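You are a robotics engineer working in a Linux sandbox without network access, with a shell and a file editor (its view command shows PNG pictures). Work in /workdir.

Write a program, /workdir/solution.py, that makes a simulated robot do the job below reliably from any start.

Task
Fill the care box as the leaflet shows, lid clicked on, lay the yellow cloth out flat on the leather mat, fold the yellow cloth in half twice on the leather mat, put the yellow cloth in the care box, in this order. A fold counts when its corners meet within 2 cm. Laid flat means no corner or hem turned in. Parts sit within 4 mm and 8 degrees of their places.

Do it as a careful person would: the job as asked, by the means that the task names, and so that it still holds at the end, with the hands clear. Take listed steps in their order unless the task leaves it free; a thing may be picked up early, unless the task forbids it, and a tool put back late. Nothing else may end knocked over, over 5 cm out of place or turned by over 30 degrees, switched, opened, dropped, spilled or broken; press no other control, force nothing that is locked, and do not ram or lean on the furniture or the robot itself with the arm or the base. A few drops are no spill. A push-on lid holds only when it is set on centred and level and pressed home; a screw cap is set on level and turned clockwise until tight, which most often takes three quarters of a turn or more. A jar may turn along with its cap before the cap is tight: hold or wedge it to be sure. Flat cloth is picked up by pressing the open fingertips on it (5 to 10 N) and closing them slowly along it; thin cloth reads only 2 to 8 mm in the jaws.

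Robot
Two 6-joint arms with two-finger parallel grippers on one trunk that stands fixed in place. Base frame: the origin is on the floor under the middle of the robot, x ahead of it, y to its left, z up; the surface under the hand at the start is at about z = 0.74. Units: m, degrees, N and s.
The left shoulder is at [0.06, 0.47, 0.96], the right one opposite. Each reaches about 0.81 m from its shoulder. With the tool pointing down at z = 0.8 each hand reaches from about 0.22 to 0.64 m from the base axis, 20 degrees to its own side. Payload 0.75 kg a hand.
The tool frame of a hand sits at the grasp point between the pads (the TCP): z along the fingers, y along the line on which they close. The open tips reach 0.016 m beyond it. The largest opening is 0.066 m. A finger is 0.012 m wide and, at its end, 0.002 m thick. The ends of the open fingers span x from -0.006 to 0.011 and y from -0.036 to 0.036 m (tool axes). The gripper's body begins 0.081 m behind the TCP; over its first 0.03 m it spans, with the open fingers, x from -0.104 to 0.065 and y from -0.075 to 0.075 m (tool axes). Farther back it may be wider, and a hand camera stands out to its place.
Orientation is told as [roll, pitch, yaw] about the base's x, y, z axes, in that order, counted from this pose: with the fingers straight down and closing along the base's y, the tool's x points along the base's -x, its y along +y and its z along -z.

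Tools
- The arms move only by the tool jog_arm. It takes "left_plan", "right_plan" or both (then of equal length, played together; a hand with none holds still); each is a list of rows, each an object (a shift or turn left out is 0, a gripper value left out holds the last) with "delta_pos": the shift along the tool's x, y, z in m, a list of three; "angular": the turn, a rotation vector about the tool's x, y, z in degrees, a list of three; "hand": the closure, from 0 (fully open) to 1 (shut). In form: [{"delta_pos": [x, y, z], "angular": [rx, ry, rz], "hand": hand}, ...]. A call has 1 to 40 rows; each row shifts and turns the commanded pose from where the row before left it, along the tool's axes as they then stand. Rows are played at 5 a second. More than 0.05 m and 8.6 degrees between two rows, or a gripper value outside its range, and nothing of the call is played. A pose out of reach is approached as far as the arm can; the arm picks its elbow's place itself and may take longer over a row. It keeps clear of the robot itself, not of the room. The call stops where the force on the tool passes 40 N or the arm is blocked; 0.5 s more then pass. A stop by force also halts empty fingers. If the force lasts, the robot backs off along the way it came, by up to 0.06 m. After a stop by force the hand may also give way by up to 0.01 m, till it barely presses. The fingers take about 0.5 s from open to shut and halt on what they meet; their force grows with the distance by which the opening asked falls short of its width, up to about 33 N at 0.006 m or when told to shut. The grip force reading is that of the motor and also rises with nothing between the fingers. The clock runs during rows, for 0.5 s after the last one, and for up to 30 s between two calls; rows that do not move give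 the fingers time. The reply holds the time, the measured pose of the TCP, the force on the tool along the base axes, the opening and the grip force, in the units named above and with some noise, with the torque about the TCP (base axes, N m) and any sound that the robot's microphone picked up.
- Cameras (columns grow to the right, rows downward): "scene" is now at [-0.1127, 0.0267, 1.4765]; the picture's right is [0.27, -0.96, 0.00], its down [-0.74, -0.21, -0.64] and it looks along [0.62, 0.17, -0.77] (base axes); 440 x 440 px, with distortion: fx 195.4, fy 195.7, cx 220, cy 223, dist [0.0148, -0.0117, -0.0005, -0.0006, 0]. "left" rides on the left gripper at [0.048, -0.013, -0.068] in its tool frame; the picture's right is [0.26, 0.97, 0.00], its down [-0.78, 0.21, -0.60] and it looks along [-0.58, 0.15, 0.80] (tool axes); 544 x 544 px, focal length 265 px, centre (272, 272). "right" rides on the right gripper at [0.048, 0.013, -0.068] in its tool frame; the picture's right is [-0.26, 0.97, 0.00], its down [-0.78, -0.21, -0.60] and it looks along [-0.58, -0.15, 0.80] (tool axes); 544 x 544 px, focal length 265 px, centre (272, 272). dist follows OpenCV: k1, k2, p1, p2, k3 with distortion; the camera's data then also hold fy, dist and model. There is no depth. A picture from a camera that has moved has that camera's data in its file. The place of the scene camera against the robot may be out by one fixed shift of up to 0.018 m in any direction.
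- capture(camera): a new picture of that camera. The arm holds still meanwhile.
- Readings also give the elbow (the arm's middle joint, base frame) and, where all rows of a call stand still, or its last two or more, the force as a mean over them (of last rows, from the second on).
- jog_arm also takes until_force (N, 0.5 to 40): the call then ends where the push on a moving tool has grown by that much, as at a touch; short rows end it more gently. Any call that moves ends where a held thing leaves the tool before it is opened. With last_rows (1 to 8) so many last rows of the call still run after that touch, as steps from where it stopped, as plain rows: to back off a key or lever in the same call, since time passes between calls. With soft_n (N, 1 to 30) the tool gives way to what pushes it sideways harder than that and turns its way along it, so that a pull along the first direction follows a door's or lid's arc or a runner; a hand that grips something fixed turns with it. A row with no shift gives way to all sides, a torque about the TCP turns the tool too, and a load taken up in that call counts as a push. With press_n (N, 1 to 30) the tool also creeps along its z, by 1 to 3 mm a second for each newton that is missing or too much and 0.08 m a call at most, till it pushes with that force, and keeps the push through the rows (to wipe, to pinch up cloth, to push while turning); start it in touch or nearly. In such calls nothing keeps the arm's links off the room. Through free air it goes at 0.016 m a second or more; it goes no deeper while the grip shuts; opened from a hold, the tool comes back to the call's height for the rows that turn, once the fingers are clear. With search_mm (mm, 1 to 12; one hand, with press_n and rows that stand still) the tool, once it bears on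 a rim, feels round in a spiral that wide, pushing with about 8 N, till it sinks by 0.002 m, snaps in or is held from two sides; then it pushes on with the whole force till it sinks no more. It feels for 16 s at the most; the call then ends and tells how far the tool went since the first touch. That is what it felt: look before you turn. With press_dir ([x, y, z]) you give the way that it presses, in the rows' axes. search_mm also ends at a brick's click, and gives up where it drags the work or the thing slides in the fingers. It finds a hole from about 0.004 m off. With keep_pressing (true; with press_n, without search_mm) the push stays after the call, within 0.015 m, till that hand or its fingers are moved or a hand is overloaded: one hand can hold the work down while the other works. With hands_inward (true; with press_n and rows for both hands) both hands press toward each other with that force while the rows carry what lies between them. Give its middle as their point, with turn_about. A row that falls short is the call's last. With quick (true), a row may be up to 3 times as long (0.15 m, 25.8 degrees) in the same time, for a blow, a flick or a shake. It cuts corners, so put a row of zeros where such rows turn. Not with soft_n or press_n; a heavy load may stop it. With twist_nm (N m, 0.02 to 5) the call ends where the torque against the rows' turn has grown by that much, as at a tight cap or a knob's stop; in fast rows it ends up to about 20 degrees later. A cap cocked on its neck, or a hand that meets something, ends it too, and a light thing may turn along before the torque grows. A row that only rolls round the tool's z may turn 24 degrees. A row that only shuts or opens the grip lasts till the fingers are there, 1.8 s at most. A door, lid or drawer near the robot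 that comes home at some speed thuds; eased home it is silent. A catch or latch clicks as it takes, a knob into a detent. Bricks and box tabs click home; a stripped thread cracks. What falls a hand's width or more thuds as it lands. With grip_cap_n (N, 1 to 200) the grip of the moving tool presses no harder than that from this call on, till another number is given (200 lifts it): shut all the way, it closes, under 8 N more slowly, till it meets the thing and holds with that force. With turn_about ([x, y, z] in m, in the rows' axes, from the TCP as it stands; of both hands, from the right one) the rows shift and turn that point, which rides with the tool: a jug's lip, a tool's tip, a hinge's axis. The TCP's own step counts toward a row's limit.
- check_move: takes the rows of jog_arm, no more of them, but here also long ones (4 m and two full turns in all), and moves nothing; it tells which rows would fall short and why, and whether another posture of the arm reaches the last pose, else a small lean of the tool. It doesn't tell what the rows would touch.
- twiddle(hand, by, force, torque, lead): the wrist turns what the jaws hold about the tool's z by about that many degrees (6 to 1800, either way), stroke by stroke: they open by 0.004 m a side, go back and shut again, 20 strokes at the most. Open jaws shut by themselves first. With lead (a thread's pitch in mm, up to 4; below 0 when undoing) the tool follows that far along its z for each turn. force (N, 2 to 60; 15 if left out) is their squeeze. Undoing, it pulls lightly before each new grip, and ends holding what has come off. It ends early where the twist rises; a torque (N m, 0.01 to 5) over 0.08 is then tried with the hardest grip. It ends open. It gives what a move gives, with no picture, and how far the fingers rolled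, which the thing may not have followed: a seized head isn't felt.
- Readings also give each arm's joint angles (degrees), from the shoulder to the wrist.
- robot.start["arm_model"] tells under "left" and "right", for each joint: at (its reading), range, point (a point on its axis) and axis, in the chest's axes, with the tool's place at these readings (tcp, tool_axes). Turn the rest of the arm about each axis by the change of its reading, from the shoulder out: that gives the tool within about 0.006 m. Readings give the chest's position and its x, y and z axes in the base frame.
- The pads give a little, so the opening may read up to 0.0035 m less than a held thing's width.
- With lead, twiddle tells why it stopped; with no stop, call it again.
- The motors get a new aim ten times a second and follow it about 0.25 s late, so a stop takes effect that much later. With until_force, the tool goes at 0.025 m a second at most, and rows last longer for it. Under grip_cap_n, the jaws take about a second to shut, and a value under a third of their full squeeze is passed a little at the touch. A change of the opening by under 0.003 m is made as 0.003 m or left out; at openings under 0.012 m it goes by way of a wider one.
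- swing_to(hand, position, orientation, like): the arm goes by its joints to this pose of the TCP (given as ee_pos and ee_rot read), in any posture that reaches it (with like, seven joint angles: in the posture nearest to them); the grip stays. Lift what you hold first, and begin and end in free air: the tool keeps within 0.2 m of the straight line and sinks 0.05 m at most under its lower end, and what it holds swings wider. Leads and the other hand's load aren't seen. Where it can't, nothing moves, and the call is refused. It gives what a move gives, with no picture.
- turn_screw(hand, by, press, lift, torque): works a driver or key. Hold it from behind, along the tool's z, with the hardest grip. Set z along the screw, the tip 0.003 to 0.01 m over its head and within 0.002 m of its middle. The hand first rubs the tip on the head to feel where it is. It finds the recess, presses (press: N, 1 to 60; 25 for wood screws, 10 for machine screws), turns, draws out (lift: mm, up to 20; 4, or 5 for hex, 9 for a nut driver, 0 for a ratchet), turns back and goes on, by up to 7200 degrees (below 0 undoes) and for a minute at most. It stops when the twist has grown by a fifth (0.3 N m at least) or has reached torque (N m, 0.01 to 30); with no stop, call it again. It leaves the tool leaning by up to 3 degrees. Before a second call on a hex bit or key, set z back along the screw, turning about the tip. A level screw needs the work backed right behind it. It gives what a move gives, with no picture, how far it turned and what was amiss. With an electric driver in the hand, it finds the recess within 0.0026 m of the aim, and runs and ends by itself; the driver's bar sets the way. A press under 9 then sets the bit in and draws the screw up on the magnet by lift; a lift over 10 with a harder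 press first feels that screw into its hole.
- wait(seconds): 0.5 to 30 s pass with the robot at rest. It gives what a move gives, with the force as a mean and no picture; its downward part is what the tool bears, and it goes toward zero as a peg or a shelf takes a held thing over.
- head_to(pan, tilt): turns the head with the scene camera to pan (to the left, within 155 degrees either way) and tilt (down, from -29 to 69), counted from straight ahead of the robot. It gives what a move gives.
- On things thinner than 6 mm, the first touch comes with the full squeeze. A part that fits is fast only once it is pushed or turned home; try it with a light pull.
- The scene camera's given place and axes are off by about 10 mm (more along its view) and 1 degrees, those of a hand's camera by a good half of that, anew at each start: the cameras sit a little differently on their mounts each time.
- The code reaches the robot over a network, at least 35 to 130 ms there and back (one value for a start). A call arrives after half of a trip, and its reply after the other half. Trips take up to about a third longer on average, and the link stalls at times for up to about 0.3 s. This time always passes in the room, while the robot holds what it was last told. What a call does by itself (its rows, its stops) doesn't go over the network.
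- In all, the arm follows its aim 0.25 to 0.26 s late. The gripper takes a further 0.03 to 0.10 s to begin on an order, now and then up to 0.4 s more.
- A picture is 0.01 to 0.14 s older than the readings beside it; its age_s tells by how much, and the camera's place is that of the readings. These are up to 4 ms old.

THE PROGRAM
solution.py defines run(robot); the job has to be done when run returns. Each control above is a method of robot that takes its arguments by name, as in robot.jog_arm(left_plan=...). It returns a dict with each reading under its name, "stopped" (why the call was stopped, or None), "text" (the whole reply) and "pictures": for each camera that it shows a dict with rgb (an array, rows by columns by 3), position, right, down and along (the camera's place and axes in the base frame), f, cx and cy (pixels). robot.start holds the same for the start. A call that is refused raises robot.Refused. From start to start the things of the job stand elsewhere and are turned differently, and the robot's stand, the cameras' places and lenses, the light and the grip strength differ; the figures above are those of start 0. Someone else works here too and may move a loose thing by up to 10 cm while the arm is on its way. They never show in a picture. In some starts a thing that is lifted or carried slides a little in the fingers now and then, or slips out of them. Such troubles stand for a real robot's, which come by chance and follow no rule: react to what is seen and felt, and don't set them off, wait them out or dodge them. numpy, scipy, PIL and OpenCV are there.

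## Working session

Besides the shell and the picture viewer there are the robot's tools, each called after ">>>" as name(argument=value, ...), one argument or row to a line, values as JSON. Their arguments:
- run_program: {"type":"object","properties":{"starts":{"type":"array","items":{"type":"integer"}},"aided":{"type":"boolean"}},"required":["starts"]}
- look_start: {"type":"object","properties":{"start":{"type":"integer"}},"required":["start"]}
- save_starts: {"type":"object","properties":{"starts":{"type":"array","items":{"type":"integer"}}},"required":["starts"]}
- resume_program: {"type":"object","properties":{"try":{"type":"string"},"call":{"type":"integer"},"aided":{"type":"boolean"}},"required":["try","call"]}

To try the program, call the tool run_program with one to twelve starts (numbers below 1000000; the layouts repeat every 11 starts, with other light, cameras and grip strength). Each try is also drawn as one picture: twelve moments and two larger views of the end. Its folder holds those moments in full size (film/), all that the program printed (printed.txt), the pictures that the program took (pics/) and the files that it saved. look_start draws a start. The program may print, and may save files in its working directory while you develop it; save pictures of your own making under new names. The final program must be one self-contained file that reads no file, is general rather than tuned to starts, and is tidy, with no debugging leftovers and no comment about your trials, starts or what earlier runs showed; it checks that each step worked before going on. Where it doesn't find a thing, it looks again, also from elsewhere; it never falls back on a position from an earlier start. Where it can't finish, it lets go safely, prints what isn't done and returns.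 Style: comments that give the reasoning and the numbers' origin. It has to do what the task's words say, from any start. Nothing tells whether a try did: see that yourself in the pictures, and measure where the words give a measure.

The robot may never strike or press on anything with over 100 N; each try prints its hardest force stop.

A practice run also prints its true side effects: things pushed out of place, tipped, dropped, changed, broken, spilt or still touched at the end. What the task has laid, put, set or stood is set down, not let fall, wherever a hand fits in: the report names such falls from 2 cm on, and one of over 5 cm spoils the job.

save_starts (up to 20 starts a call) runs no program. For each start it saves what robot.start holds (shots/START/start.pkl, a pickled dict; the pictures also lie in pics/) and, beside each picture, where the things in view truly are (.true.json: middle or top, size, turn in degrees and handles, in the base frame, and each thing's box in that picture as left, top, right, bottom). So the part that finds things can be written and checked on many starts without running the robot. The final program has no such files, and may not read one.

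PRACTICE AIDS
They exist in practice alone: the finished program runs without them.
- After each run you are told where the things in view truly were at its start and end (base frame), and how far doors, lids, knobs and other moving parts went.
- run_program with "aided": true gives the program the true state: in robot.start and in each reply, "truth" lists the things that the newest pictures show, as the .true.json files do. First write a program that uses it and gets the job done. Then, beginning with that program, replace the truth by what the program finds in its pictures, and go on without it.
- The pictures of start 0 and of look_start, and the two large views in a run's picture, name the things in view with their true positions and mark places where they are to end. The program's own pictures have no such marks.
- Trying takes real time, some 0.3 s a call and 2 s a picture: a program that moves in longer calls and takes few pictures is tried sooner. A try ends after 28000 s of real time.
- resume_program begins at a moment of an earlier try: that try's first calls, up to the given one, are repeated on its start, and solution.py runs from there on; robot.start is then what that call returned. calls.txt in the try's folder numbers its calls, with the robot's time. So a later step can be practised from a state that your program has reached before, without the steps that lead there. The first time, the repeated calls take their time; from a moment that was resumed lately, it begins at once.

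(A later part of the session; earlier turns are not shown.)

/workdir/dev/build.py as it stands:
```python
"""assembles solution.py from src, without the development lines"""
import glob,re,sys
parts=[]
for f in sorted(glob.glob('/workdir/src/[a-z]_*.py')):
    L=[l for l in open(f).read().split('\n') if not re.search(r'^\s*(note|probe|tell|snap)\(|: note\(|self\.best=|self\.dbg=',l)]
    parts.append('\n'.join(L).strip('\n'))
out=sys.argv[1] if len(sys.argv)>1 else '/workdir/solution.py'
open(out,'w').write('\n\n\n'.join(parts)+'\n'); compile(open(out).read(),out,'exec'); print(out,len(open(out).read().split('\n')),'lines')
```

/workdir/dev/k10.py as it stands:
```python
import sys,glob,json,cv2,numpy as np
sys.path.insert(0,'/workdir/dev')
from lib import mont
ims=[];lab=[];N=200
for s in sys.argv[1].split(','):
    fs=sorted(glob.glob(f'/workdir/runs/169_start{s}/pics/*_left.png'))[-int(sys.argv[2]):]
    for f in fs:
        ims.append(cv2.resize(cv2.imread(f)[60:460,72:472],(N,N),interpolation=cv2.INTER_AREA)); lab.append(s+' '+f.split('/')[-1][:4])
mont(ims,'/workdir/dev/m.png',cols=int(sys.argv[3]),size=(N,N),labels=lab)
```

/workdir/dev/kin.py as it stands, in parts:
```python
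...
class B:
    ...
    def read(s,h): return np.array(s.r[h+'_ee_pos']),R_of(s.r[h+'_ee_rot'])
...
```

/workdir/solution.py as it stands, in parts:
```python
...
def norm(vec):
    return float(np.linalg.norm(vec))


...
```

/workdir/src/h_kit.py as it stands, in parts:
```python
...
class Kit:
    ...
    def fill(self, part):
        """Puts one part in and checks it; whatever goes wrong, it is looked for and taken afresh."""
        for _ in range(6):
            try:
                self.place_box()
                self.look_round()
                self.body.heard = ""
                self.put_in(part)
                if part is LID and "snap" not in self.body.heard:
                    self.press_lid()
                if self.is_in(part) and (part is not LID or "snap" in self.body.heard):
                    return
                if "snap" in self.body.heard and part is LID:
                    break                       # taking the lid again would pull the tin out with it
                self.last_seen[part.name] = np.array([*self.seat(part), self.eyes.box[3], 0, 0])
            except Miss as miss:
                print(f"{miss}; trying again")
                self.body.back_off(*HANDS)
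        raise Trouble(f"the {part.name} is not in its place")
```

```bash
cd /workdir; for f in $(grep -l stowed runs/*/notes.txt | sort -V | tail -60); do echo -n "$(echo $f | cut -d/ -f2): "; python3 - $f <<'E'
import sys
L=open(sys.argv[1]).read().splitlines()
i=[k for k,l in enumerate(L) if 'turned' in l]
j=[k for k,l in enumerate(L) if 'stowed' in l]
if i:
    w=[l.split()[-1] for l in L[i[-1]:j[0] if j[0]>i[-1] else j[-1]] if 'width' in l]
    print(w, '|', L[j[-1]][:130])
else: print()
E
done
```

```text
072_start2: [] | 64 stowed 0.315 [189, 119, 183, 166] [217, 248] [13, 112, 131, 102] [420, 466] -7 TRUE 0.35 z781 [7, 31, 34, 178, 184, 187]
090_start2: [] | 81 stowed 0.259 [143, 143, 142, 156] [205, 208] [104, 101, 94, 100] [412, 503] -4 TRUE 0.28 z765 [2, 13, 15, 15, 28, 30]
091_start2: [] | 50 stowed 0.268 [145, 142, 142, 159] [205, 212] [104, 99, 100, 110] [413, 502] 3 TRUE 0.28 z764 [2, 10, 10, 27, 37, 38]
092_start2: [] | 51 stowed 0.270 [144, 146, 150, 159] [210, 214] [96, 102, 86, 103] [412, 500] -6 TRUE 0.28 z762 [1, 4, 31, 32, 33, 34]
093_start2: [] | 50 stowed 0.272 [144, 146, 151, 158] [210, 214] [95, 104, 84, 104] [412, 496] -7 TRUE 0.28 z761 [1, 4, 32, 33, 34, 34]
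094_start2: ['0.007'] | 51 stowed 0.264 [144, 144, 146, 158] [209, 209] [101, 103, 92, 106] [411, 491] -3 TRUE 0.28 z766 [3, 16, 17, 19, 32, 34]
095_start2: ['0.0066'] | 51 stowed 0.257 [145, 144, 139, 154] [204, 207] [110, 100, 97, 107] [410, 495] 0 TRUE 0.27 z764 [3, 7, 8, 21, 28, 29]
102_start6: ['0.0031'] | 476 stowed 0.244 [143, 137, 136, 141] [207, 185] [98, 110, 116, 132] [415, 500] 0 TRUE 0.25 z775 [13, 20, 28, 54, 63, 67]
102_start10: ['0.0042'] | 546 stowed 0.248 [144, 143, 138, 149] [205, 201] [107, 102, 109, 99] [412, 499] -1 TRUE 0.26 z766 [13, 40, 41, 64, 91, 98]
154_start8: ['0.0064'] | 300    P stowed A [440, 433] D [-16, 2] B [-72, 77, -25] C [-94, 76, -22] 776
154_start12: ['0.004'] | 342    P stowed A [477, 380] D [-13, 8] B [-115, 86, -26] C [-128, 83, -28] 777
159_start0: ['0.0053'] | 315    P stowed A [488, 426] D [-5, -2] B [-2, -2, 1] C [-4, -2, 2] 766
159_start2: ['0.0067'] | 298    P stowed A [469, 430] D [-1, 0] B [-2, -2, 3] C [-7, -7, 6] 763
159_start3: ['0.0049'] | 281    P stowed A [472, 412] D [-5, 1] B [13, 19, 0] C [12, 16, 1] 762
159_start5: ['0.0097'] | 319    P stowed A [478, 426] D [0, 0] B [3, 1, 3] C [-3, -2, 7] 761
159_start6: ['0.0061'] | 247    P stowed A [489, 433] D [-3, 1] B [0, 0, 2] C [-6, -2, 2] 761
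159_start8: ['0.0046'] | 293    P stowed A [495, 484] D [-3, 1] B [5, 3, 4] C [-7, -5, 4] 776
159_start9: ['0.0088'] | 307    P stowed A [476, 422] D [-8, -1] B [11, 9, 1] C [8, 21, 1] 764
159_start10: ['0.0083'] | 283    P stowed A [484, 431] D [-3, 1] B [-2, -2, 2] C [-5, -2, 3] 759
159_start11: ['0.0072'] | 292    P stowed A [495, 431] D [-16, -4] B [1, 5, 3] C [-1, 41, 9] 765
159_start12: ['0.0022'] | 268    P stowed A [511, 435] D [-8, -7] B [-2, -5, 5] C [-4, -3, 6] 775
159_start16: ['0.0033'] | 273    P stowed A [484, 437] D [-3, 0] B [-3, -4, 4] C [-10, -10, 3] 765
160_start22: ['0.0051'] | 560    P stowed A [499, 433] D [-2, 0] B [-3, 1, 2] C [-7, 0, 2] 759
160_start23: ['0.0036'] | 535    P stowed A [506, 454] D [-5, -9] B [-28, -4, 3] C [-9, -19, 1] 765
160_start25: ['0.003'] | 565    P stowed A [498, 431] D [-2, -2] B [-66, 58, 1] C [-32, -4, 1] 766
160_start26: ['0.0046'] | 547    P stowed A [480, 458] D [-12, -15] B [27, 15, 0] C [8, -21, 1] 777
160_start28: ['0.0054'] | 643    P stowed A [495, 433] D [-3, -3] B [-1, 0, 4] C [-10, -8, 3] 766
160_start33: ['0.0055'] | 552    P stowed A [496, 436] D [-4, 1] B [-6, -4, 0] C [-11, -6, 0] 771
```

```bash
cd /workdir; for f in $(grep -l "P stowed" runs/*/notes.txt | sort -V); do echo "$(echo $f | cut -d/ -f2) $(grep -A8 'P turned' $f | grep width | tail -1 | awk '{print $NF}') | $(grep 'P turned' $f | tail -1 | sed 's/.*D /D /') | $(grep 'P stowed' $f | tail -1| sed 's/.*D /D /')"; done; grep -n "def turn_to" -A28 src/i_cloth.py; grep -n "def smooth" -A28 src/i_cloth.py
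```

```text
154_start8 0.0064 | D [-13, 14] B [2, 2, 1] C [-15, 5, 0] 766 | D [-16, 2] B [-72, 77, -25] C [-94, 76, -22] 776
154_start12 0.004 | D [-12, 9] B [6, -4, 2] C [-16, 1, 0] 765 | D [-13, 8] B [-115, 86, -26] C [-128, 83, -28] 777
159_start0 0.0053 | D [-1, 2] B [-14, -19, 0] C [-15, -19, 1] 756 | D [-5, -2] B [-2, -2, 1] C [-4, -2, 2] 766
159_start2 0.0067 | D [1, 3] B [-2, -6, 3] C [-5, -11, 6] 760 | D [-1, 0] B [-2, -2, 3] C [-7, -7, 6] 763
159_start3 0.0049 | D [-3, 3] B [4, 10, 2] C [-3, 0, 1] 759 | D [-5, 1] B [13, 19, 0] C [12, 16, 1] 762
159_start5 0.0097 | D [1, 2] B [3, 0, 3] C [-3, -8, 5] 760 | D [0, 0] B [3, 1, 3] C [-3, -2, 7] 761
159_start6 0.0061 | D [0, 5] B [-2, -4, 2] C [-11, -9, 1] 762 | D [-3, 1] B [0, 0, 2] C [-6, -2, 2] 761
159_start8 0.0046 | D [0, 4] B [6, 4, 4] C [-6, -5, 1] 764 | D [-3, 1] B [5, 3, 4] C [-7, -5, 4] 776
159_start9 0.0088 | D [-9, 2] B [11, 9, 2] C [5, 14, 2] 760 | D [-8, -1] B [11, 9, 1] C [8, 21, 1] 764
159_start10 0.0083 | D [-1, 5] B [-3, -5, 1] C [-5, -6, 1] 758 | D [-3, 1] B [-2, -2, 2] C [-5, -2, 3] 759
159_start11 0.0072 | D [-18, 3] B [1, -3, 4] C [-14, 18, 10] 759 | D [-16, -4] B [1, 5, 3] C [-1, 41, 9] 765
159_start12 0.0022 | D [-3, 1] B [-5, -8, 4] C [-8, -9, 4] 757 | D [-8, -7] B [-2, -5, 5] C [-4, -3, 6] 775
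159_start16 0.0033 | D [1, 3] B [-3, -3, 1] C [-10, -6, 0] 760 | D [-3, 0] B [-3, -4, 4] C [-10, -10, 3] 765
160_start22 0.0051 | D [0, 2] B [-2, 2, 2] C [-6, 0, 2] 757 | D [-2, 0] B [-3, 1, 2] C [-7, 0, 2] 759
160_start23 0.0036 | D [0, 2] B [-28, 7, 3] C [-8, -11, 0] 762 | D [-5, -9] B [-28, -4, 3] C [-9, -19, 1] 765
160_start25 0.003 | D [0, 1] B [-61, 62, 0] C [-35, -8, 0] 758 | D [-2, -2] B [-66, 58, 1] C [-32, -4, 1] 766
160_start26 0.0046 | D [3, 5] B [32, 15, 0] C [7, -18, 1] 774 | D [-12, -15] B [27, 15, 0] C [8, -21, 1] 777
160_start28 0.0054 | D [1, 2] B [-2, -3, 5] C [-14, -12, 2] 762 | D [-3, -3] B [-1, 0, 4] C [-10, -8, 3] 766
160_start33 0.0055 | D [-1, 2] B [-7, -8, 1] C [-14, -10, 1] 763 | D [-4, 1] B [-6, -4, 0] C [-11, -6, 0] 771
569:    def turn_to(self, sheet, place, turn, yaw):
570-        """Turns the folded cloth by some quarter turns, and squares it up at a place."""
571-        turn += yaw - sheet.yaw
572-        for _ in range(4):
573-            self.slide(sheet.centre, at_height(place, sheet.centre[2]), -turn / 2, 1.05 * turn + 4 * np.sign(turn))     # the cloth lags a little
574-            sheet = self.look(place, 0.36, sheet.centre[2] - self.z)
575-            tell("spun", sheet)
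576-            turn = yaw - sheet.yaw
577-            if abs(turn) < 6 and norm((sheet.centre - place)[:2]) < 0.015:
578-                break
579-        return sheet
580-
581-    def near_corner(self, sheet):
582-        """The strip's near left corner, which the scene camera sees past the left hand."""
583-        outline = Sheet([self.eyes.shoot("scene")], Area.around(sheet.corners[3], 0.06, 0.001), self.z).outline
584-        outward = outline @ (sheet.left - sheet.ahead)
585-        return outline[outward > outward.max() - 0.004].mean(0)
586-
587-    def moved_edge(self, point, left):
588-        """How far the strip's left edge, beside the left hand, has shifted to the left at a point, and its turn."""
589-        view, across, found = self.eyes.shoot("left"), np.arange(-0.02, 0.03, 0.0005), []
590-        for along in np.arange(-0.05, 0.025, 0.005):
591-            line = view.project(point + along * np.cross(left, UP) + np.outer(across, left))
592-            cloth, mat = (sample(view.mask(name), line) > 0.5 for name in ("cloth", "reddish"))
593-            found += [(along, across[edge]) for edge in np.flatnonzero(cloth[:-10] & ~cloth[1:-9] & mat[10:])[:1]]
594-        if len(found) < 8:
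595-            return 0.0, 0.0
596-        slope, shift = np.polyfit(*np.transpose(found), 1)
597-        return shift, np.degrees(slope)
159:    def smooth(self, sheet):
160-        """Holds the folded cloth down near its middle corner, and strokes its layers out to the opposite one."""
161-        body, way = self.body, unit(sheet.ahead + sheet.left)
162-        start = at_height(sheet.corners[0] + 0.02 * way, self.z + 0.004)
163-        away = at_height(start - body.arms["right"].shoulder, 0)
164-        if norm(away) > FARTHEST + 0.003:
165-            self.slide(sheet.centre, sheet.centre - (norm(away) - FARTHEST + 0.012) * unit(away), 0)
166-            return self.smooth(self.look(sheet.centre - 0.02 * sheet.left, 0.28, 0.004))
167-        corner = start + 0.185 * way
168-        body.travel("left", *at_tips(corner + 0.08 * UP, attitude(bearing(way))))
169-        self.come_down("right", self.touching("right", start, bearing(away)), 0.012, within=0.003)
170-        body.press("right", 10, [{}] * 4)
171-        note("   pin", (1000 * (body.fingertips("right") - start)).round(), round(attitude_parts(body.aim["right"][1])[1]))
172-        axes = attitude(bearing(way), 12, bearing(-way))
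173-        self.come_down("left", at_tips(corner - 0.075 * way, axes), 0.03, within=0.002)
174-        self.rub("left", 2, at_tips(corner + 0.005 * way, axes))
175-        body.shift("left", 0.04 * UP, step=0.015)
176-        body.shift("right", 0.04 * UP, step=0.015)
177-        body.set_opening(HANDS, MAX_OPEN)
178-        return self.look(sheet.centre, 0.28, 0.004)
179-
180-    def slide(self, start, end, yaw, turn=0.0):
181-        """Shifts and turns the folded cloth under the open fingertips: its layers cling to each other."""
182-        self.come_down("left", at_tips(start + 0.002 * UP, attitude(yaw)), MAX_OPEN, within=0.002)
183-        self.rub("left", 4, *(at_tips(start + t * (end - start) + 0.003 * UP, attitude(yaw + t * turn)) for t in (0.5, 1)))
184-        self.body.shift("left", 0.04 * UP, step=0.015)
185-
186-    # -- looking -----------------------------------------------------------------
187-    def rough_look(self, park=True):
```

```bash
cd /workdir; python3 - <<'E'
p='src/h_kit.py'; s=open(p).read()
a='''looked for and taken afresh."""
        for _ in range(6):'''
assert a in s
s=s.replace(a,'''looked for and taken afresh."""
        for _ in range(10):                     # righting a part that has slipped and fallen may take several of these''')
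open(p,'w').write(s)
E
python3 dev/build.py; python3 -c "import solution; print('ok', solution.PATIENCE)"; diff solution.py dev/solution_169.py
```

```text
/workdir/solution.py 2425 lines
ok 280
1710c1710
<         for _ in range(10):                     # righting a part that has slipped and fallen may take several of these
---
>         for _ in range(6):
```

>>> run_program(
  starts=[300,301,302,303,304,305,306,307,308,309,310],
)

```text
start 300: the program ran to its end; ended at 794 s after 612 calls; force stops 0; side effects: none; picture: runs/170_start300/film.png
truly, at the start (base frame, m): care box middle [0.387, 0.442, 0.752], turned -178.0 degrees; polish tin middle [0.661, 0.179, 0.76], turned -9.0 degrees; polish brush middle [0.559, -0.066, 0.757], turned -2.0 degrees; polish tin lid middle [0.614, -0.151, 0.745], turned 100.0 degrees; yellow cloth middle [0.389, -0.132, 0.758], its own corners [[0.358, -0.022, 0.741], [0.364, -0.124, 0.741], [0.49, -0.229, 0.741], [0.319, -0.151, 0.741]], 24% lying open; leather mat top [0.455, 0.195, 0.742], turned -90.0 degrees; care box top [0.385, 0.479, 0.746], turned -178.0 degrees; drip pan middle [0.315, -0.26, 0.745], turned -90.0 degrees; drip pan middle [0.41, -0.26, 0.745], turned -90.0 degrees; drip pan middle [0.315, -0.355, 0.745], turned -90.0 degrees; drip pan middle [0.41, -0.355, 0.745], turned -90.0 degrees; drip pan middle [0.5, -0.307, 0.745], turned -90.0 degrees; care kit leaflet middle [0.813, 0.159, 0.873], turned -87.0 degrees
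truly, at the end (base frame, m): care box middle [0.455, 0.5, 0.751], turned -90.0 degrees; polish tin middle [0.56, 0.566, 0.764], turned 18.0 degrees; polish brush middle [0.562, 0.455, 0.764], turned 90.0 degrees; polish tin lid middle [0.56, 0.566, 0.78], turned 166.0 degrees; yellow cloth middle [0.409, 0.492, 0.749], its own corners [[0.477, 0.429, 0.746], [0.493, 0.429, 0.746], [0.487, 0.422, 0.747], [0.46, 0.411, 0.749]], 27% lying open; leather mat top [0.455, 0.195, 0.742], turned -90.0 degrees; care box top [0.418, 0.5, 0.745], turned -90.0 degrees; flat offcut middle [0.265, 0.752, 0.888], turned -173.0 degrees; drip pan middle [0.315, -0.355, 0.745], turned -90.0 degrees; drip pan middle [0.41, -0.355, 0.745], turned -90.0 degrees; long candle arm middle [0.31, -0.595, 0.769], turned -90.0 degrees; drip pan middle [0.315, -0.26, 0.745], turned -90.0 degrees; drip pan middle [0.41, -0.26, 0.745], turned -90.0 degrees; drip pan middle [0.5, -0.307, 0.745], turned -90.0 degrees; large forged hook middle [0.07, 0.73, 0.883], turned -172.0 degrees; candlestick foot middle [0.49, -0.595, 0.819], turned -90.0 degrees
The job is done.

start 301: the program ran to its end; ended at 734 s after 550 calls; force stops 0; side effects: none; picture: runs/170_start301/film.png
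truly, at the start (base frame, m): care box middle [0.489, 0.428, 0.752], turned -101.0 degrees; polish tin middle [0.465, -0.044, 0.759], turned -2.0 degrees; polish brush middle [0.68, -0.155, 0.757], turned -9.0 degrees; polish tin lid middle [0.568, -0.142, 0.745], turned 91.0 degrees; yellow cloth middle [0.389, -0.132, 0.758], its own corners [[0.358, -0.022, 0.741], [0.364, -0.124, 0.741], [0.49, -0.229, 0.741], [0.319, -0.151, 0.741]], 24% lying open; leather mat top [0.455, 0.195, 0.742], turned -90.0 degrees; care box top [0.453, 0.435, 0.746], turned -101.0 degrees; long candle arm middle [0.31, -0.595, 0.769], turned -90.0 degrees; candlestick foot middle [0.49, -0.595, 0.819], turned -90.0 degrees; drip pan middle [0.41, -0.355, 0.745], turned -90.0 degrees; drip pan middle [0.315, -0.355, 0.745], turned -90.0 degrees
truly, at the end (base frame, m): care box middle [0.442, 0.503, 0.751], turned -91.0 degrees; polish tin middle [0.547, 0.566, 0.764], turned 59.0 degrees; polish brush middle [0.547, 0.457, 0.764], turned 90.0 degrees; polish tin lid middle [0.547, 0.566, 0.78], turned 163.0 degrees; yellow cloth middle [0.398, 0.494, 0.749], its own corners [[0.464, 0.428, 0.747], [0.48, 0.426, 0.746], [0.477, 0.43, 0.747], [0.46, 0.428, 0.746]], 27% lying open; leather mat top [0.455, 0.195, 0.742], turned -90.0 degrees; care box top [0.405, 0.503, 0.745], turned -91.0 degrees; flat offcut middle [0.265, 0.752, 0.888], turned -173.0 degrees; drip pan middle [0.315, -0.355, 0.745], turned -90.0 degrees; drip pan middle [0.41, -0.355, 0.745], turned -90.0 degrees; long candle arm middle [0.31, -0.595, 0.769], turned -90.0 degrees; drip pan middle [0.315, -0.26, 0.745], turned -90.0 degrees; drip pan middle [0.41, -0.26, 0.745], turned -90.0 degrees; drip pan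 middle [0.5, -0.307, 0.745], turned -90.0 degrees; large forged hook middle [0.07, 0.73, 0.883], turned -172.0 degrees; candlestick foot middle [0.49, -0.595, 0.819], turned -90.0 degrees
the brush slipped; trying again
The job is done.

start 302: the program ran to its end; ended at 929 s after 698 calls; force stops 0; side effects: none; picture: runs/170_start302/film.png
truly, at the start (base frame, m): care box middle [0.472, 0.415, 0.753], turned -11.0 degrees; polish tin middle [0.521, -0.056, 0.759], turned 172.0 degrees; polish brush middle [0.608, -0.088, 0.757], turned 102.0 degrees; polish tin lid middle [0.521, -0.142, 0.745], turned 95.0 degrees; yellow cloth middle [0.389, -0.132, 0.758], its own corners [[0.358, -0.022, 0.741], [0.364, -0.124, 0.741], [0.49, -0.229, 0.741], [0.319, -0.151, 0.741]], 24% lying open; leather mat top [0.455, 0.195, 0.742], turned -90.0 degrees; care box top [0.465, 0.378, 0.747], turned -11.0 degrees; long candle arm middle [0.31, -0.595, 0.769], turned -90.0 degrees; candlestick foot middle [0.49, -0.595, 0.819], turned -90.0 degrees; drip pan middle [0.41, -0.355, 0.745], turned -90.0 degrees; drip pan middle [0.315, -0.355, 0.745], turned -90.0 degrees
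truly, at the end (base frame, m): care box middle [0.45, 0.505, 0.751], turned -91.0 degrees; polish tin middle [0.555, 0.569, 0.764], turned -126.0 degrees; polish brush middle [0.555, 0.457, 0.763], turned 89.0 degrees; polish tin lid middle [0.555, 0.569, 0.78], turned 165.0 degrees; yellow cloth middle [0.418, 0.507, 0.749], its own corners [[0.509, 0.468, 0.748], [0.504, 0.455, 0.747], [0.501, 0.454, 0.748], [0.503, 0.459, 0.746]], 26% lying open; leather mat top [0.455, 0.195, 0.742], turned -90.0 degrees; care box top [0.413, 0.505, 0.745], turned -91.0 degrees; drip pan middle [0.315, -0.355, 0.745], turned -90.0 degrees; flat offcut middle [0.265, 0.752, 0.888], turned -173.0 degrees; drip pan middle [0.41, -0.355, 0.745], turned -90.0 degrees; long candle arm middle [0.31, -0.595, 0.769], turned -90.0 degrees; drip pan middle [0.315, -0.26, 0.745], turned -90.0 degrees; drip pan middle [0.41, -0.26, 0.745], turned -90.0 degrees; drip pan middle [0.5, -0.307, 0.745], turned -90.0 degrees; large forged hook middle [0.07, 0.73, 0.883], turned -172.0 degrees; candlestick foot middle [0.49, -0.595, 0.819], turned -90.0 degrees
the brush did not go in; trying again
the brush did not go in; trying again
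Not done: folding the cloth evenly.

start 303: the program ran to its end; ended at 771 s after 582 calls; force stops 0; side effects: none; picture: runs/170_start303/film.png
truly, at the start (base frame, m): care box middle [0.489, 0.421, 0.753], turned -162.0 degrees; polish tin middle [0.576, -0.02, 0.759], turned -97.0 degrees; polish brush middle [0.676, 0.196, 0.757], turned -101.0 degrees; polish tin lid middle [0.616, -0.114, 0.745], turned -123.0 degrees; yellow cloth middle [0.389, -0.132, 0.758], its own corners [[0.358, -0.022, 0.741], [0.364, -0.124, 0.741], [0.49, -0.229, 0.741], [0.319, -0.151, 0.741]], 24% lying open; leather mat top [0.455, 0.195, 0.742], turned -90.0 degrees; care box top [0.478, 0.456, 0.746], turned -162.0 degrees; drip pan middle [0.315, -0.26, 0.745], turned -90.0 degrees; drip pan middle [0.41, -0.26, 0.745], turned -90.0 degrees; drip pan middle [0.5, -0.307, 0.745], turned -90.0 degrees; drip pan middle [0.315, -0.355, 0.745], turned -90.0 degrees; drip pan middle [0.41, -0.355, 0.745], turned -90.0 degrees; short candle arm middle [0.585, -0.32, 0.767], turned -90.0 degrees
truly, at the end (base frame, m): care box middle [0.451, 0.504, 0.751], turned -91.0 degrees; polish tin middle [0.558, 0.568, 0.764], turned -31.0 degrees; polish brush middle [0.555, 0.456, 0.763], turned -92.0 degrees; polish tin lid middle [0.558, 0.568, 0.78], turned -51.0 degrees; yellow cloth middle [0.423, 0.502, 0.749], its own corners [[0.515, 0.466, 0.749], [0.512, 0.449, 0.749], [0.504, 0.446, 0.75], [0.507, 0.452, 0.746]], 26% lying open; leather mat top [0.455, 0.195, 0.742], turned -90.0 degrees; care box top [0.414, 0.504, 0.745], turned -91.0 degrees; drip pan middle [0.315, -0.355, 0.745], turned -90.0 degrees; flat offcut middle [0.265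, 0.752, 0.888], turned -173.0 degrees; drip pan middle [0.41, -0.355, 0.745], turned -90.0 degrees; long candle arm middle [0.31, -0.595, 0.769], turned -90.0 degrees; drip pan middle [0.315, -0.26, 0.745], turned -90.0 degrees; drip pan middle [0.41, -0.26, 0.745], turned -90.0 degrees; drip pan middle [0.5, -0.307, 0.745], turned -90.0 degrees; candlestick foot middle [0.49, -0.595, 0.819], turned -90.0 degrees; large forged hook middle [0.07, 0.73, 0.883], turned -172.0 degrees
the brush was not gripped; trying again
Stopped: the cloth does not lie in the tray.
Not done: the cloth into the box.

start 304: the program ran to its end; ended at 763 s after 530 calls; force stops 0; side effects: none; picture: runs/170_start304/film.png
truly, at the start (base frame, m): care box middle [0.454, 0.416, 0.753], turned 59.0 degrees; polish tin middle [0.493, -0.046, 0.759], turned -85.0 degrees; polish brush middle [0.628, -0.074, 0.757], turned -74.0 degrees; polish tin lid middle [0.661, 0.113, 0.747], turned 31.0 degrees; yellow cloth middle [0.389, -0.132, 0.758], its own corners [[0.358, -0.022, 0.741], [0.364, -0.124, 0.741], [0.49, -0.228, 0.741], [0.319, -0.151, 0.741]], 24% lying open; leather mat top [0.455, 0.195, 0.742], turned -90.0 degrees; care box top [0.486, 0.397, 0.747], turned 59.0 degrees; drip pan middle [0.315, -0.26, 0.745], turned -90.0 degrees; drip pan middle [0.41, -0.26, 0.745], turned -90.0 degrees; drip pan middle [0.315, -0.355, 0.745], turned -90.0 degrees; care kit leaflet middle [0.809, 0.185, 0.873], turned -90.0 degrees
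truly, at the end (base frame, m): care box middle [0.444, 0.503, 0.751], turned -90.0 degrees; polish tin middle [0.548, 0.569, 0.764], turned -26.0 degrees; polish brush middle [0.551, 0.463, 0.764], turned -90.0 degrees; polish tin lid middle [0.548, 0.569, 0.78], turned 60.0 degrees; yellow cloth middle [0.406, 0.505, 0.749], its own corners [[0.485, 0.458, 0.746], [0.498, 0.441, 0.746], [0.474, 0.428, 0.748], [0.48, 0.45, 0.746]], 27% lying open; leather mat top [0.455, 0.195, 0.742], turned -90.0 degrees; care box top [0.407, 0.504, 0.745], turned -90.0 degrees; drip pan middle [0.315, -0.355, 0.745], turned -90.0 degrees; flat offcut middle [0.265, 0.752, 0.888], turned -173.0 degrees; drip pan middle [0.41, -0.355, 0.745], turned -90.0 degrees; long candle arm middle [0.31, -0.595, 0.769], turned -90.0 degrees; drip pan middle [0.315, -0.26, 0.745], turned -90.0 degrees; drip pan middle [0.41, -0.26, 0.745], turned -90.0 degrees; drip pan middle [0.5, -0.307, 0.745], turned -90.0 degrees; candlestick foot middle [0.49, -0.595, 0.819], turned -90.0 degrees; large forged hook middle [0.07, 0.73, 0.883], turned -172.0 degrees
Not done: folding the cloth evenly.

start 305: the program ran to its end; ended at 744 s after 518 calls; force stops 0; side effects: none; picture: runs/170_start305/film.png
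truly, at the start (base frame, m): care box middle [0.537, 0.444, 0.753], turned -9.0 degrees; polish tin middle [0.483, -0.009, 0.759], turned 81.0 degrees; polish brush middle [0.625, 0.081, 0.759], turned 124.0 degrees; polish tin lid middle [0.615, -0.061, 0.745], turned -85.0 degrees; yellow cloth middle [0.389, -0.082, 0.758], its own corners [[0.358, 0.028, 0.741], [0.364, -0.074, 0.741], [0.49, -0.179, 0.741], [0.319, -0.101, 0.741]], 24% lying open; leather mat top [0.455, 0.245, 0.742], turned -90.0 degrees; care box top [0.531, 0.408, 0.747], turned -9.0 degrees; drip pan middle [0.315, -0.21, 0.745], turned -90.0 degrees; drip pan middle [0.41, -0.21, 0.745], turned -90.0 degrees; drip pan middle [0.315, -0.305, 0.745], turned -90.0 degrees; drip pan middle [0.5, -0.257, 0.745], turned -90.0 degrees; drip pan middle [0.41, -0.305, 0.745], turned -90.0 degrees; short candle arm middle [0.585, -0.27, 0.767], turned -90.0 degrees; care kit leaflet middle [0.805, 0.309, 0.873], turned -87.0 degrees
truly, at the end (base frame, m): care box middle [0.455, 0.553, 0.751], turned -90.0 degrees; polish tin middle [0.561, 0.619, 0.764], turned 131.0 degrees; polish brush middle [0.56, 0.509, 0.762], turned 90.0 degrees; polish tin lid middle [0.561, 0.619, 0.78], turned -16.0 degrees; yellow cloth middle [0.413, 0.547, 0.749], its own corners [[0.482, 0.488, 0.747], [0.51, 0.498, 0.747], [0.502, 0.493, 0.747], [0.467, 0.469, 0.746]], 27% lying open; leather mat top [0.455, 0.245, 0.742], turned -90.0 degrees; care box top [0.418, 0.554, 0.745], turned -90.0 degrees; long candle arm middle [0.31, -0.545, 0.769], turned -90.0 degrees; drip pan middle [0.315, -0.305, 0.745], turned -90.0 degrees; drip pan middle [0.41, -0.305, 0.745], turned -90.0 degrees; candlestick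 foot middle [0.49, -0.545, 0.819], turned -90.0 degrees; flat offcut middle [0.265, 0.802, 0.888], turned -173.0 degrees; drip pan middle [0.315, -0.21, 0.745], turned -90.0 degrees; drip pan middle [0.41, -0.21, 0.745], turned -90.0 degrees; drip pan middle [0.5, -0.257, 0.745], turned -90.0 degrees; short candle arm middle [0.585, -0.27, 0.767], turned -90.0 degrees
The job is done.

start 306: the program ran to its end; ended at 737 s after 544 calls; force stops 0; side effects: none; picture: runs/170_start306/film.png
truly, at the start (base frame, m): care box middle [0.414, 0.419, 0.753], turned 177.0 degrees; polish tin middle [0.59, -0.036, 0.759], turned -91.0 degrees; polish brush middle [0.645, -0.203, 0.757], turned -90.0 degrees; polish tin lid middle [0.522, -0.143, 0.745], turned 49.0 degrees; yellow cloth middle [0.389, -0.132, 0.758], its own corners [[0.358, -0.022, 0.741], [0.364, -0.124, 0.741], [0.49, -0.229, 0.741], [0.319, -0.151, 0.741]], 24% lying open; leather mat top [0.455, 0.195, 0.742], turned -90.0 degrees; care box top [0.416, 0.456, 0.746], turned 177.0 degrees; long candle arm middle [0.31, -0.595, 0.769], turned -90.0 degrees; candlestick foot middle [0.49, -0.595, 0.819], turned -90.0 degrees; care kit leaflet middle [0.771, 0.144, 0.873], turned -89.0 degrees; drip pan middle [0.41, -0.355, 0.745], turned -90.0 degrees; drip pan middle [0.315, -0.355, 0.745], turned -90.0 degrees
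truly, at the end (base frame, m): care box middle [0.448, 0.503, 0.751], turned -90.0 degrees; polish tin middle [0.553, 0.57, 0.764], turned -25.0 degrees; polish brush middle [0.553, 0.46, 0.762], turned -90.0 degrees; polish tin lid middle [0.553, 0.57, 0.78], turned 119.0 degrees; yellow cloth middle [0.408, 0.5, 0.749], its own corners [[0.478, 0.432, 0.747], [0.483, 0.431, 0.75], [0.478, 0.426, 0.75], [0.477, 0.433, 0.746]], 25% lying open; leather mat top [0.455, 0.195, 0.742], turned -90.0 degrees; care box top [0.411, 0.503, 0.745], turned -90.0 degrees; drip pan middle [0.315, -0.355, 0.745], turned -90.0 degrees; flat offcut middle [0.265, 0.752, 0.888], turned -173.0 degrees; drip pan middle [0.41, -0.355, 0.745], turned -90.0 degrees; long candle arm middle [0.31, -0.595, 0.769], turned -90.0 degrees; drip pan middle [0.315, -0.26, 0.745], turned -90.0 degrees; drip pan middle [0.41, -0.26, 0.745], turned -90.0 degrees; drip pan middle [0.5, -0.307, 0.745], turned -90.0 degrees; large forged hook middle [0.07, 0.73, 0.883], turned -172.0 degrees; candlestick foot middle [0.49, -0.595, 0.819], turned -90.0 degrees
The job is done.

start 307: the program ran to its end; ended at 752 s after 543 calls; force stops 0; side effects: none; picture: runs/170_start307/film.png
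truly, at the start (base frame, m): care box middle [0.491, 0.42, 0.753], turned -123.0 degrees; polish tin middle [0.479, -0.052, 0.759], turned 141.0 degrees; polish brush middle [0.599, -0.077, 0.757], turned -94.0 degrees; polish tin lid middle [0.688, -0.198, 0.745], turned -65.0 degrees; yellow cloth middle [0.389, -0.132, 0.758], its own corners [[0.358, -0.022, 0.741], [0.364, -0.124, 0.741], [0.49, -0.229, 0.741], [0.319, -0.151, 0.741]], 24% lying open; leather mat top [0.455, 0.195, 0.742], turned -90.0 degrees; care box top [0.46, 0.441, 0.746], turned -123.0 degrees; long candle arm middle [0.31, -0.595, 0.769], turned -90.0 degrees; candlestick foot middle [0.49, -0.595, 0.819], turned -90.0 degrees; drip pan middle [0.315, -0.355, 0.745], turned -90.0 degrees; drip pan middle [0.41, -0.355, 0.745], turned -90.0 degrees
truly, at the end (base frame, m): care box middle [0.452, 0.503, 0.751], turned -91.0 degrees; polish tin middle [0.558, 0.569, 0.764], turned -158.0 degrees; polish brush middle [0.555, 0.457, 0.764], turned -91.0 degrees; polish tin lid middle [0.558, 0.569, 0.78], turned 17.0 degrees; yellow cloth middle [0.415, 0.5, 0.748], its own corners [[0.49, 0.456, 0.746], [0.516, 0.459, 0.753], [0.512, 0.45, 0.75], [0.483, 0.444, 0.746]], 28% lying open; leather mat top [0.455, 0.195, 0.742], turned -90.0 degrees; care box top [0.415, 0.504, 0.745], turned -91.0 degrees; drip pan middle [0.315, -0.355, 0.745], turned -90.0 degrees; flat offcut middle [0.265, 0.752, 0.888], turned -173.0 degrees; drip pan middle [0.41, -0.355, 0.745], turned -90.0 degrees; long candle arm middle [0.31, -0.595, 0.769], turned -90.0 degrees; drip pan middle [0.315, -0.26, 0.745], turned -90.0 degrees; drip pan middle [0.41, -0.26, 0.745], turned -90.0 degrees; drip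 pan middle [0.5, -0.307, 0.745], turned -90.0 degrees; candlestick foot middle [0.49, -0.595, 0.819], turned -90.0 degrees; large forged hook middle [0.07, 0.73, 0.883], turned -172.0 degrees
Stopped: the cloth does not lie in the tray.
Not done: folding the cloth evenly, the cloth into the box.

start 308: the program ran to its end; ended at 788 s after 557 calls; force stops 0; side effects: none; picture: runs/170_start308/film.png
truly, at the start (base frame, m): care box middle [0.435, 0.389, 0.753], turned -28.0 degrees; polish tin middle [0.567, -0.036, 0.759], turned -91.0 degrees; polish brush middle [0.638, -0.176, 0.757], turned 76.0 degrees; polish tin lid middle [0.513, -0.116, 0.745], turned -83.0 degrees; yellow cloth middle [0.389, -0.132, 0.758], its own corners [[0.358, -0.022, 0.741], [0.364, -0.124, 0.741], [0.49, -0.229, 0.741], [0.319, -0.151, 0.741]], 24% lying open; leather mat top [0.455, 0.195, 0.742], turned -90.0 degrees; care box top [0.418, 0.357, 0.747], turned -28.0 degrees; drip pan middle [0.315, -0.26, 0.745], turned -90.0 degrees; drip pan middle [0.41, -0.26, 0.745], turned -90.0 degrees; care kit leaflet middle [0.791, 0.218, 0.873], turned -81.0 degrees; drip pan middle [0.315, -0.355, 0.745], turned -90.0 degrees; drip pan middle [0.41, -0.355, 0.745], turned -90.0 degrees; drip pan middle [0.5, -0.307, 0.745], turned -90.0 degrees
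truly, at the end (base frame, m): care box middle [0.456, 0.502, 0.751], turned -90.0 degrees; polish tin middle [0.559, 0.568, 0.764], turned -26.0 degrees; polish brush middle [0.561, 0.46, 0.762], turned 90.0 degrees; polish tin lid middle [0.559, 0.568, 0.78], turned -15.0 degrees; yellow cloth middle [0.42, 0.494, 0.749], its own corners [[0.505, 0.442, 0.748], [0.503, 0.43, 0.75], [0.493, 0.433, 0.75], [0.494, 0.425, 0.747]], 25% lying open; leather mat top [0.455, 0.195, 0.742], turned -90.0 degrees; care box top [0.419, 0.502, 0.745], turned -90.0 degrees; drip pan middle [0.315, -0.355, 0.745], turned -90.0 degrees; drip pan middle [0.41, -0.355, 0.745], turned -90.0 degrees; flat offcut middle [0.265, 0.752, 0.888], turned -173.0 degrees; long candle arm middle [0.31, -0.595, 0.769], turned -90.0 degrees; drip pan middle [0.315, -0.26, 0.745], turned -90.0 degrees; drip pan middle [0.41, -0.26, 0.745], turned -90.0 degrees; drip pan middle [0.5, -0.307, 0.745], turned -90.0 degrees; candlestick foot middle [0.49, -0.595, 0.819], turned -90.0 degrees; short candle arm middle [0.585, -0.32, 0.767], turned -90.0 degrees
The job is done.

start 309: the program ran to its end; ended at 772 s after 584 calls; force stops 0; side effects: none; picture: runs/170_start309/film.png
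truly, at the start (base frame, m): care box middle [0.425, 0.459, 0.752], turned 81.0 degrees; polish tin middle [0.517, -0.023, 0.759], turned -69.0 degrees; polish brush middle [0.651, -0.134, 0.757], turned 77.0 degrees; polish tin lid middle [0.557, -0.11, 0.745], turned 173.0 degrees; yellow cloth middle [0.389, -0.132, 0.758], its own corners [[0.358, -0.022, 0.741], [0.364, -0.124, 0.741], [0.49, -0.229, 0.741], [0.319, -0.151, 0.741]], 24% lying open; leather mat top [0.455, 0.195, 0.742], turned -90.0 degrees; care box top [0.461, 0.453, 0.746], turned 81.0 degrees; drip pan middle [0.315, -0.26, 0.745], turned -90.0 degrees; drip pan middle [0.41, -0.26, 0.745], turned -90.0 degrees; drip pan middle [0.5, -0.307, 0.745], turned -90.0 degrees; drip pan middle [0.315, -0.355, 0.745], turned -90.0 degrees; care kit leaflet middle [0.821, 0.238, 0.873], turned -90.0 degrees; drip pan middle [0.41, -0.355, 0.745], turned -90.0 degrees; short candle arm middle [0.585, -0.32, 0.767], turned -90.0 degrees
truly, at the end (base frame, m): care box middle [0.459, 0.503, 0.751], turned -91.0 degrees; polish tin middle [0.566, 0.567, 0.764], turned -17.0 degrees; polish brush middle [0.563, 0.461, 0.763], turned 89.0 degrees; polish tin lid middle [0.566, 0.567, 0.78], turned -116.0 degrees; yellow cloth middle [0.424, 0.505, 0.749], its own corners [[0.506, 0.448, 0.746], [0.513, 0.457, 0.749], [0.502, 0.457, 0.757], [0.497, 0.436, 0.746]], 26% lying open; leather mat top [0.455, 0.195, 0.742], turned -90.0 degrees; care box top [0.422, 0.504, 0.745], turned -91.0 degrees; drip pan middle [0.315, -0.355, 0.745], turned -90.0 degrees; flat offcut middle [0.265, 0.752, 0.888], turned -173.0 degrees; drip pan middle [0.41, -0.355, 0.745], turned -90.0 degrees; long candle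 arm middle [0.31, -0.595, 0.769], turned -90.0 degrees; drip pan middle [0.315, -0.26, 0.745], turned -90.0 degrees; drip pan middle [0.41, -0.26, 0.745], turned -90.0 degrees; drip pan middle [0.5, -0.307, 0.745], turned -90.0 degrees; candlestick foot middle [0.49, -0.595, 0.819], turned -90.0 degrees; large forged hook middle [0.07, 0.73, 0.883], turned -172.0 degrees
Not done: folding the cloth evenly.

start 310: the program ran to its end; ended at 728 s after 550 calls; force stops 0; side effects: none; picture: runs/170_start310/film.png
truly, at the start (base frame, m): care box middle [0.457, 0.382, 0.753], turned 84.0 degrees; polish tin middle [0.476, -0.088, 0.759], turned -104.0 degrees; polish brush middle [0.615, -0.075, 0.757], turned -3.0 degrees; polish tin lid middle [0.607, -0.167, 0.745], turned 68.0 degrees; yellow cloth middle [0.389, -0.132, 0.758], its own corners [[0.358, -0.022, 0.741], [0.364, -0.124, 0.741], [0.49, -0.228, 0.741], [0.319, -0.151, 0.741]], 24% lying open; leather mat top [0.455, 0.195, 0.742], turned -90.0 degrees; care box top [0.494, 0.378, 0.747], turned 84.0 degrees; drip pan middle [0.315, -0.26, 0.745], turned -90.0 degrees; drip pan middle [0.41, -0.26, 0.745], turned -90.0 degrees; drip pan middle [0.315, -0.355, 0.745], turned -90.0 degrees; drip pan middle [0.41, -0.355, 0.745], turned -90.0 degrees; drip pan middle [0.5, -0.307, 0.745], turned -90.0 degrees; short candle arm middle [0.585, -0.32, 0.767], turned -90.0 degrees
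truly, at the end (base frame, m): care box middle [0.444, 0.5, 0.751], turned -91.0 degrees; polish tin middle [0.55, 0.565, 0.764], turned -40.0 degrees; polish brush middle [0.55, 0.455, 0.764], turned 89.0 degrees; polish tin lid middle [0.55, 0.565, 0.78], turned 146.0 degrees; yellow cloth middle [0.412, 0.49, 0.749], its own corners [[0.494, 0.431, 0.747], [0.491, 0.431, 0.752], [0.479, 0.422, 0.749], [0.491, 0.43, 0.746]], 24% lying open; leather mat top [0.455, 0.195, 0.742], turned -90.0 degrees; care box top [0.407, 0.5, 0.745], turned -91.0 degrees; flat offcut middle [0.265, 0.752, 0.888], turned -173.0 degrees; drip pan middle [0.315, -0.355, 0.745], turned -90.0 degrees; drip pan middle [0.41, -0.355, 0.745], turned -90.0 degrees; long candle arm middle [0.31, -0.595, 0.769], turned -90.0 degrees; drip pan middle [0.315, -0.26, 0.745], turned -90.0 degrees; drip pan middle [0.41, -0.26, 0.745], turned -90.0 degrees; drip pan middle [0.5, -0.307, 0.745], turned -90.0 degrees; large forged hook middle [0.07, 0.73, 0.883], turned -172.0 degrees; candlestick foot middle [0.49, -0.595, 0.819], turned -90.0 degrees
The job is done.
```

```bash
cd /workdir; cp solution.py dev/solution_170.py; python3 - <<'E'
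import numpy as np, itertools
C={300:[[0.477, 0.429, 0.746], [0.493, 0.429, 0.746], [0.487, 0.422, 0.747], [0.46, 0.411, 0.749]],
301:[[0.464, 0.428, 0.747], [0.48, 0.426, 0.746], [0.477, 0.43, 0.747], [0.46, 0.428, 0.746]],
302:[[0.509, 0.468, 0.748], [0.504, 0.455, 0.747], [0.501, 0.454, 0.748], [0.503, 0.459, 0.746]],
303:[[0.515, 0.466, 0.749], [0.512, 0.449, 0.749], [0.504, 0.446, 0.75], [0.507, 0.452, 0.746]],
304:[[0.485, 0.458, 0.746], [0.498, 0.441, 0.746], [0.474, 0.428, 0.748], [0.48, 0.45, 0.746]],
305:[[0.482, 0.488, 0.747], [0.51, 0.498, 0.747], [0.502, 0.493, 0.747], [0.467, 0.469, 0.746]],
306:[[0.478, 0.432, 0.747], [0.483, 0.431, 0.75], [0.478, 0.426, 0.75], [0.477, 0.433, 0.746]],
307:[[0.49, 0.456, 0.746], [0.516, 0.459, 0.753], [0.512, 0.45, 0.75], [0.483, 0.444, 0.746]],
308:[[0.505, 0.442, 0.748], [0.503, 0.43, 0.75], [0.493, 0.433, 0.75], [0.494, 0.425, 0.747]],
309:[[0.506, 0.448, 0.746], [0.513, 0.457, 0.749], [0.502, 0.457, 0.757], [0.497, 0.436, 0.746]],
310:[[0.494, 0.431, 0.747], [0.491, 0.431, 0.752], [0.479, 0.422, 0.749], [0.491, 0.43, 0.746]]}
for s,c in C.items():
    c=np.array(c); d={f'{i}{j}':round(1000*np.linalg.norm(c[i]-c[j]),1) for i,j in itertools.combinations(range(4),2)}
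    print(s, 'max', max(d.values()), 'adjacent max', max(d[k] for k in ('01','12','23','03')), d)
E
sed 's/169_start/170_start/' dev/k10.py > dev/k11.py; python3 dev/k11.py 300,301,302,303,304,305,306,307,308,309,310 2 6; grep -n "^TRAY\|TRAY_SIZE *=\|^POCKET\|^SLOT" src/*.py
```

```text
300 max 37.7 adjacent max 29.2 {'01': np.float64(16.0), '02': np.float64(12.2), '03': np.float64(24.9), '12': np.float64(9.3), '13': np.float64(37.7), '23': np.float64(29.2)}
301 max 20.1 adjacent max 17.1 {'01': np.float64(16.2), '02': np.float64(13.2), '03': np.float64(4.1), '12': np.float64(5.1), '13': np.float64(20.1), '23': np.float64(17.1)}
302 max 16.1 adjacent max 14.0 {'01': np.float64(14.0), '02': np.float64(16.1), '03': np.float64(11.0), '12': np.float64(3.3), '13': np.float64(4.2), '23': np.float64(5.7)}
303 max 22.8 adjacent max 17.3 {'01': np.float64(17.3), '02': np.float64(22.8), '03': np.float64(16.4), '12': np.float64(8.6), '13': np.float64(6.6), '23': np.float64(7.8)}
304 max 32.0 adjacent max 27.4 {'01': np.float64(21.4), '02': np.float64(32.0), '03': np.float64(9.4), '12': np.float64(27.4), '13': np.float64(20.1), '23': np.float64(22.9)}
305 max 51.9 adjacent max 42.4 {'01': np.float64(29.7), '02': np.float64(20.6), '03': np.float64(24.2), '12': np.float64(9.4), '13': np.float64(51.9), '23': np.float64(42.4)}
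306 max 8.1 adjacent max 8.1 {'01': np.float64(5.9), '02': np.float64(6.7), '03': np.float64(1.7), '12': np.float64(7.1), '13': np.float64(7.5), '23': np.float64(8.1)}
307 max 36.9 adjacent max 29.9 {'01': np.float64(27.1), '02': np.float64(23.2), '03': np.float64(13.9), '12': np.float64(10.3), '13': np.float64(36.9), '23': np.float64(29.9)}
308 max 20.3 adjacent max 20.3 {'01': np.float64(12.3), '02': np.float64(15.1), '03': np.float64(20.3), '12': np.float64(10.4), '13': np.float64(10.7), '23': np.float64(8.6)}
309 max 26.6 adjacent max 24.2 {'01': np.float64(11.8), '02': np.float64(14.8), '03': np.float64(15.0), '12': np.float64(13.6), '13': np.float64(26.6), '23': np.float64(24.2)}
310 max 17.6 adjacent max 15.3 {'01': np.float64(5.8), '02': np.float64(17.6), '03': np.float64(3.3), '12': np.float64(15.3), '13': np.float64(6.1), '23': np.float64(14.7)}
src/d_things.py:7:POCKET, POCKET_RADIUS = np.array([-0.0657, 0.105]), 0.0268       # in the box's own axes
src/d_things.py:8:SLOT, SLOT_SIZE = np.array([0.0435, 0.105]), np.array([0.1076, 0.0256])
src/d_things.py:9:TRAY, TRAY_SIZE = np.array([0.0, -0.037]), np.array([0.204, 0.204])
```

View /workdir/dev/m.png

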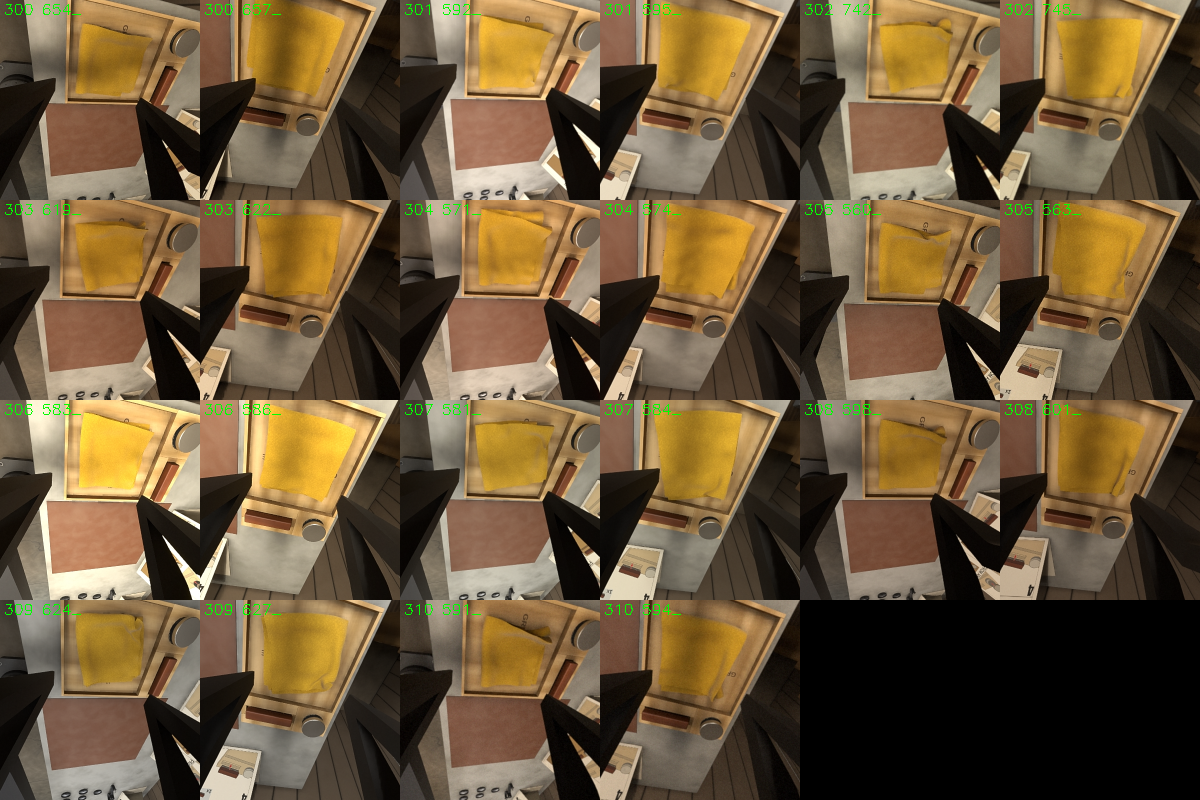

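```bash
cd /workdir; grep -n "is_late\|PATIENCE" -B2 -A3 solution.py; for s in 202 203 206; do echo $s; cat runs/169_start$s/printed.txt; done; grep -n "note(\|probe(\|tell(\|snap(\|open(\|truth" solution.py | head
```

```text
1737-SLACK = 0.004            # left in the hem between the hands, so that it is not torn out of them
1738-SQUEEZE = 15             # well over the friction of the pressed fingertips
1739:PATIENCE = 280           # seconds of work on the cloth after which it is not laid out afresh
1740-
1741-
1742-class Cloth:
--
1748-        # The cloth's place: on the mat's near right part, where both hands reach its sides.
1749-        self.middle = at_height(eyes.mat, self.z) - [0.025, np.clip(eyes.mat[1] - 0.177, 0, 0.035), 0]
1750:        self.left_as, self.give_up_at = "heaped", body.state["time"] + PATIENCE
1751-
1752-    # -- single moves ------------------------------------------------------------
1753-    def carried(self, hand, point, yaw):
--
2061-                return self.take_tip("right", end, outward)
2062-            self.let_go(["left"], 0.03, 0.0)
2063:            if self.is_late():
2064-                break
2065-        raise Miss("the cloth stays tangled")
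2066-
--
2171-        return sheet.is_rectangle(0.288, 0.288, 0.014) and sheet.angles.max() < 120 and sheet.share > 0.93
2172-
2173:    def is_late(self):
2174-        return self.body.state["time"] > self.give_up_at
2175-
2176-    def lay_out(self):
2177-        """Works on the cloth, from whatever state, till it lies flat at its place."""
2178:        while not self.is_late():
2179-            try:
2180-                sheet, heaped, folded = self.rough_look(), self.left_as == "heaped", self.left_as == "folded"
2181-                self.left_as = None
--
2360-            try:
2361-                sheet = self.fold_twice(self.fold_once(self.lay_out()))
2362:                if self.is_packet(sheet) or self.is_late():
2363-                    return sheet
2364-                print("the second fold is uneven; trying again")
2365-            except Miss as miss:
202
Stopped: the cloth does not lie in the tray.
Not done: the cloth into the box.
203
Not done: folding the cloth evenly.
206
Not done: folding the cloth evenly.
```

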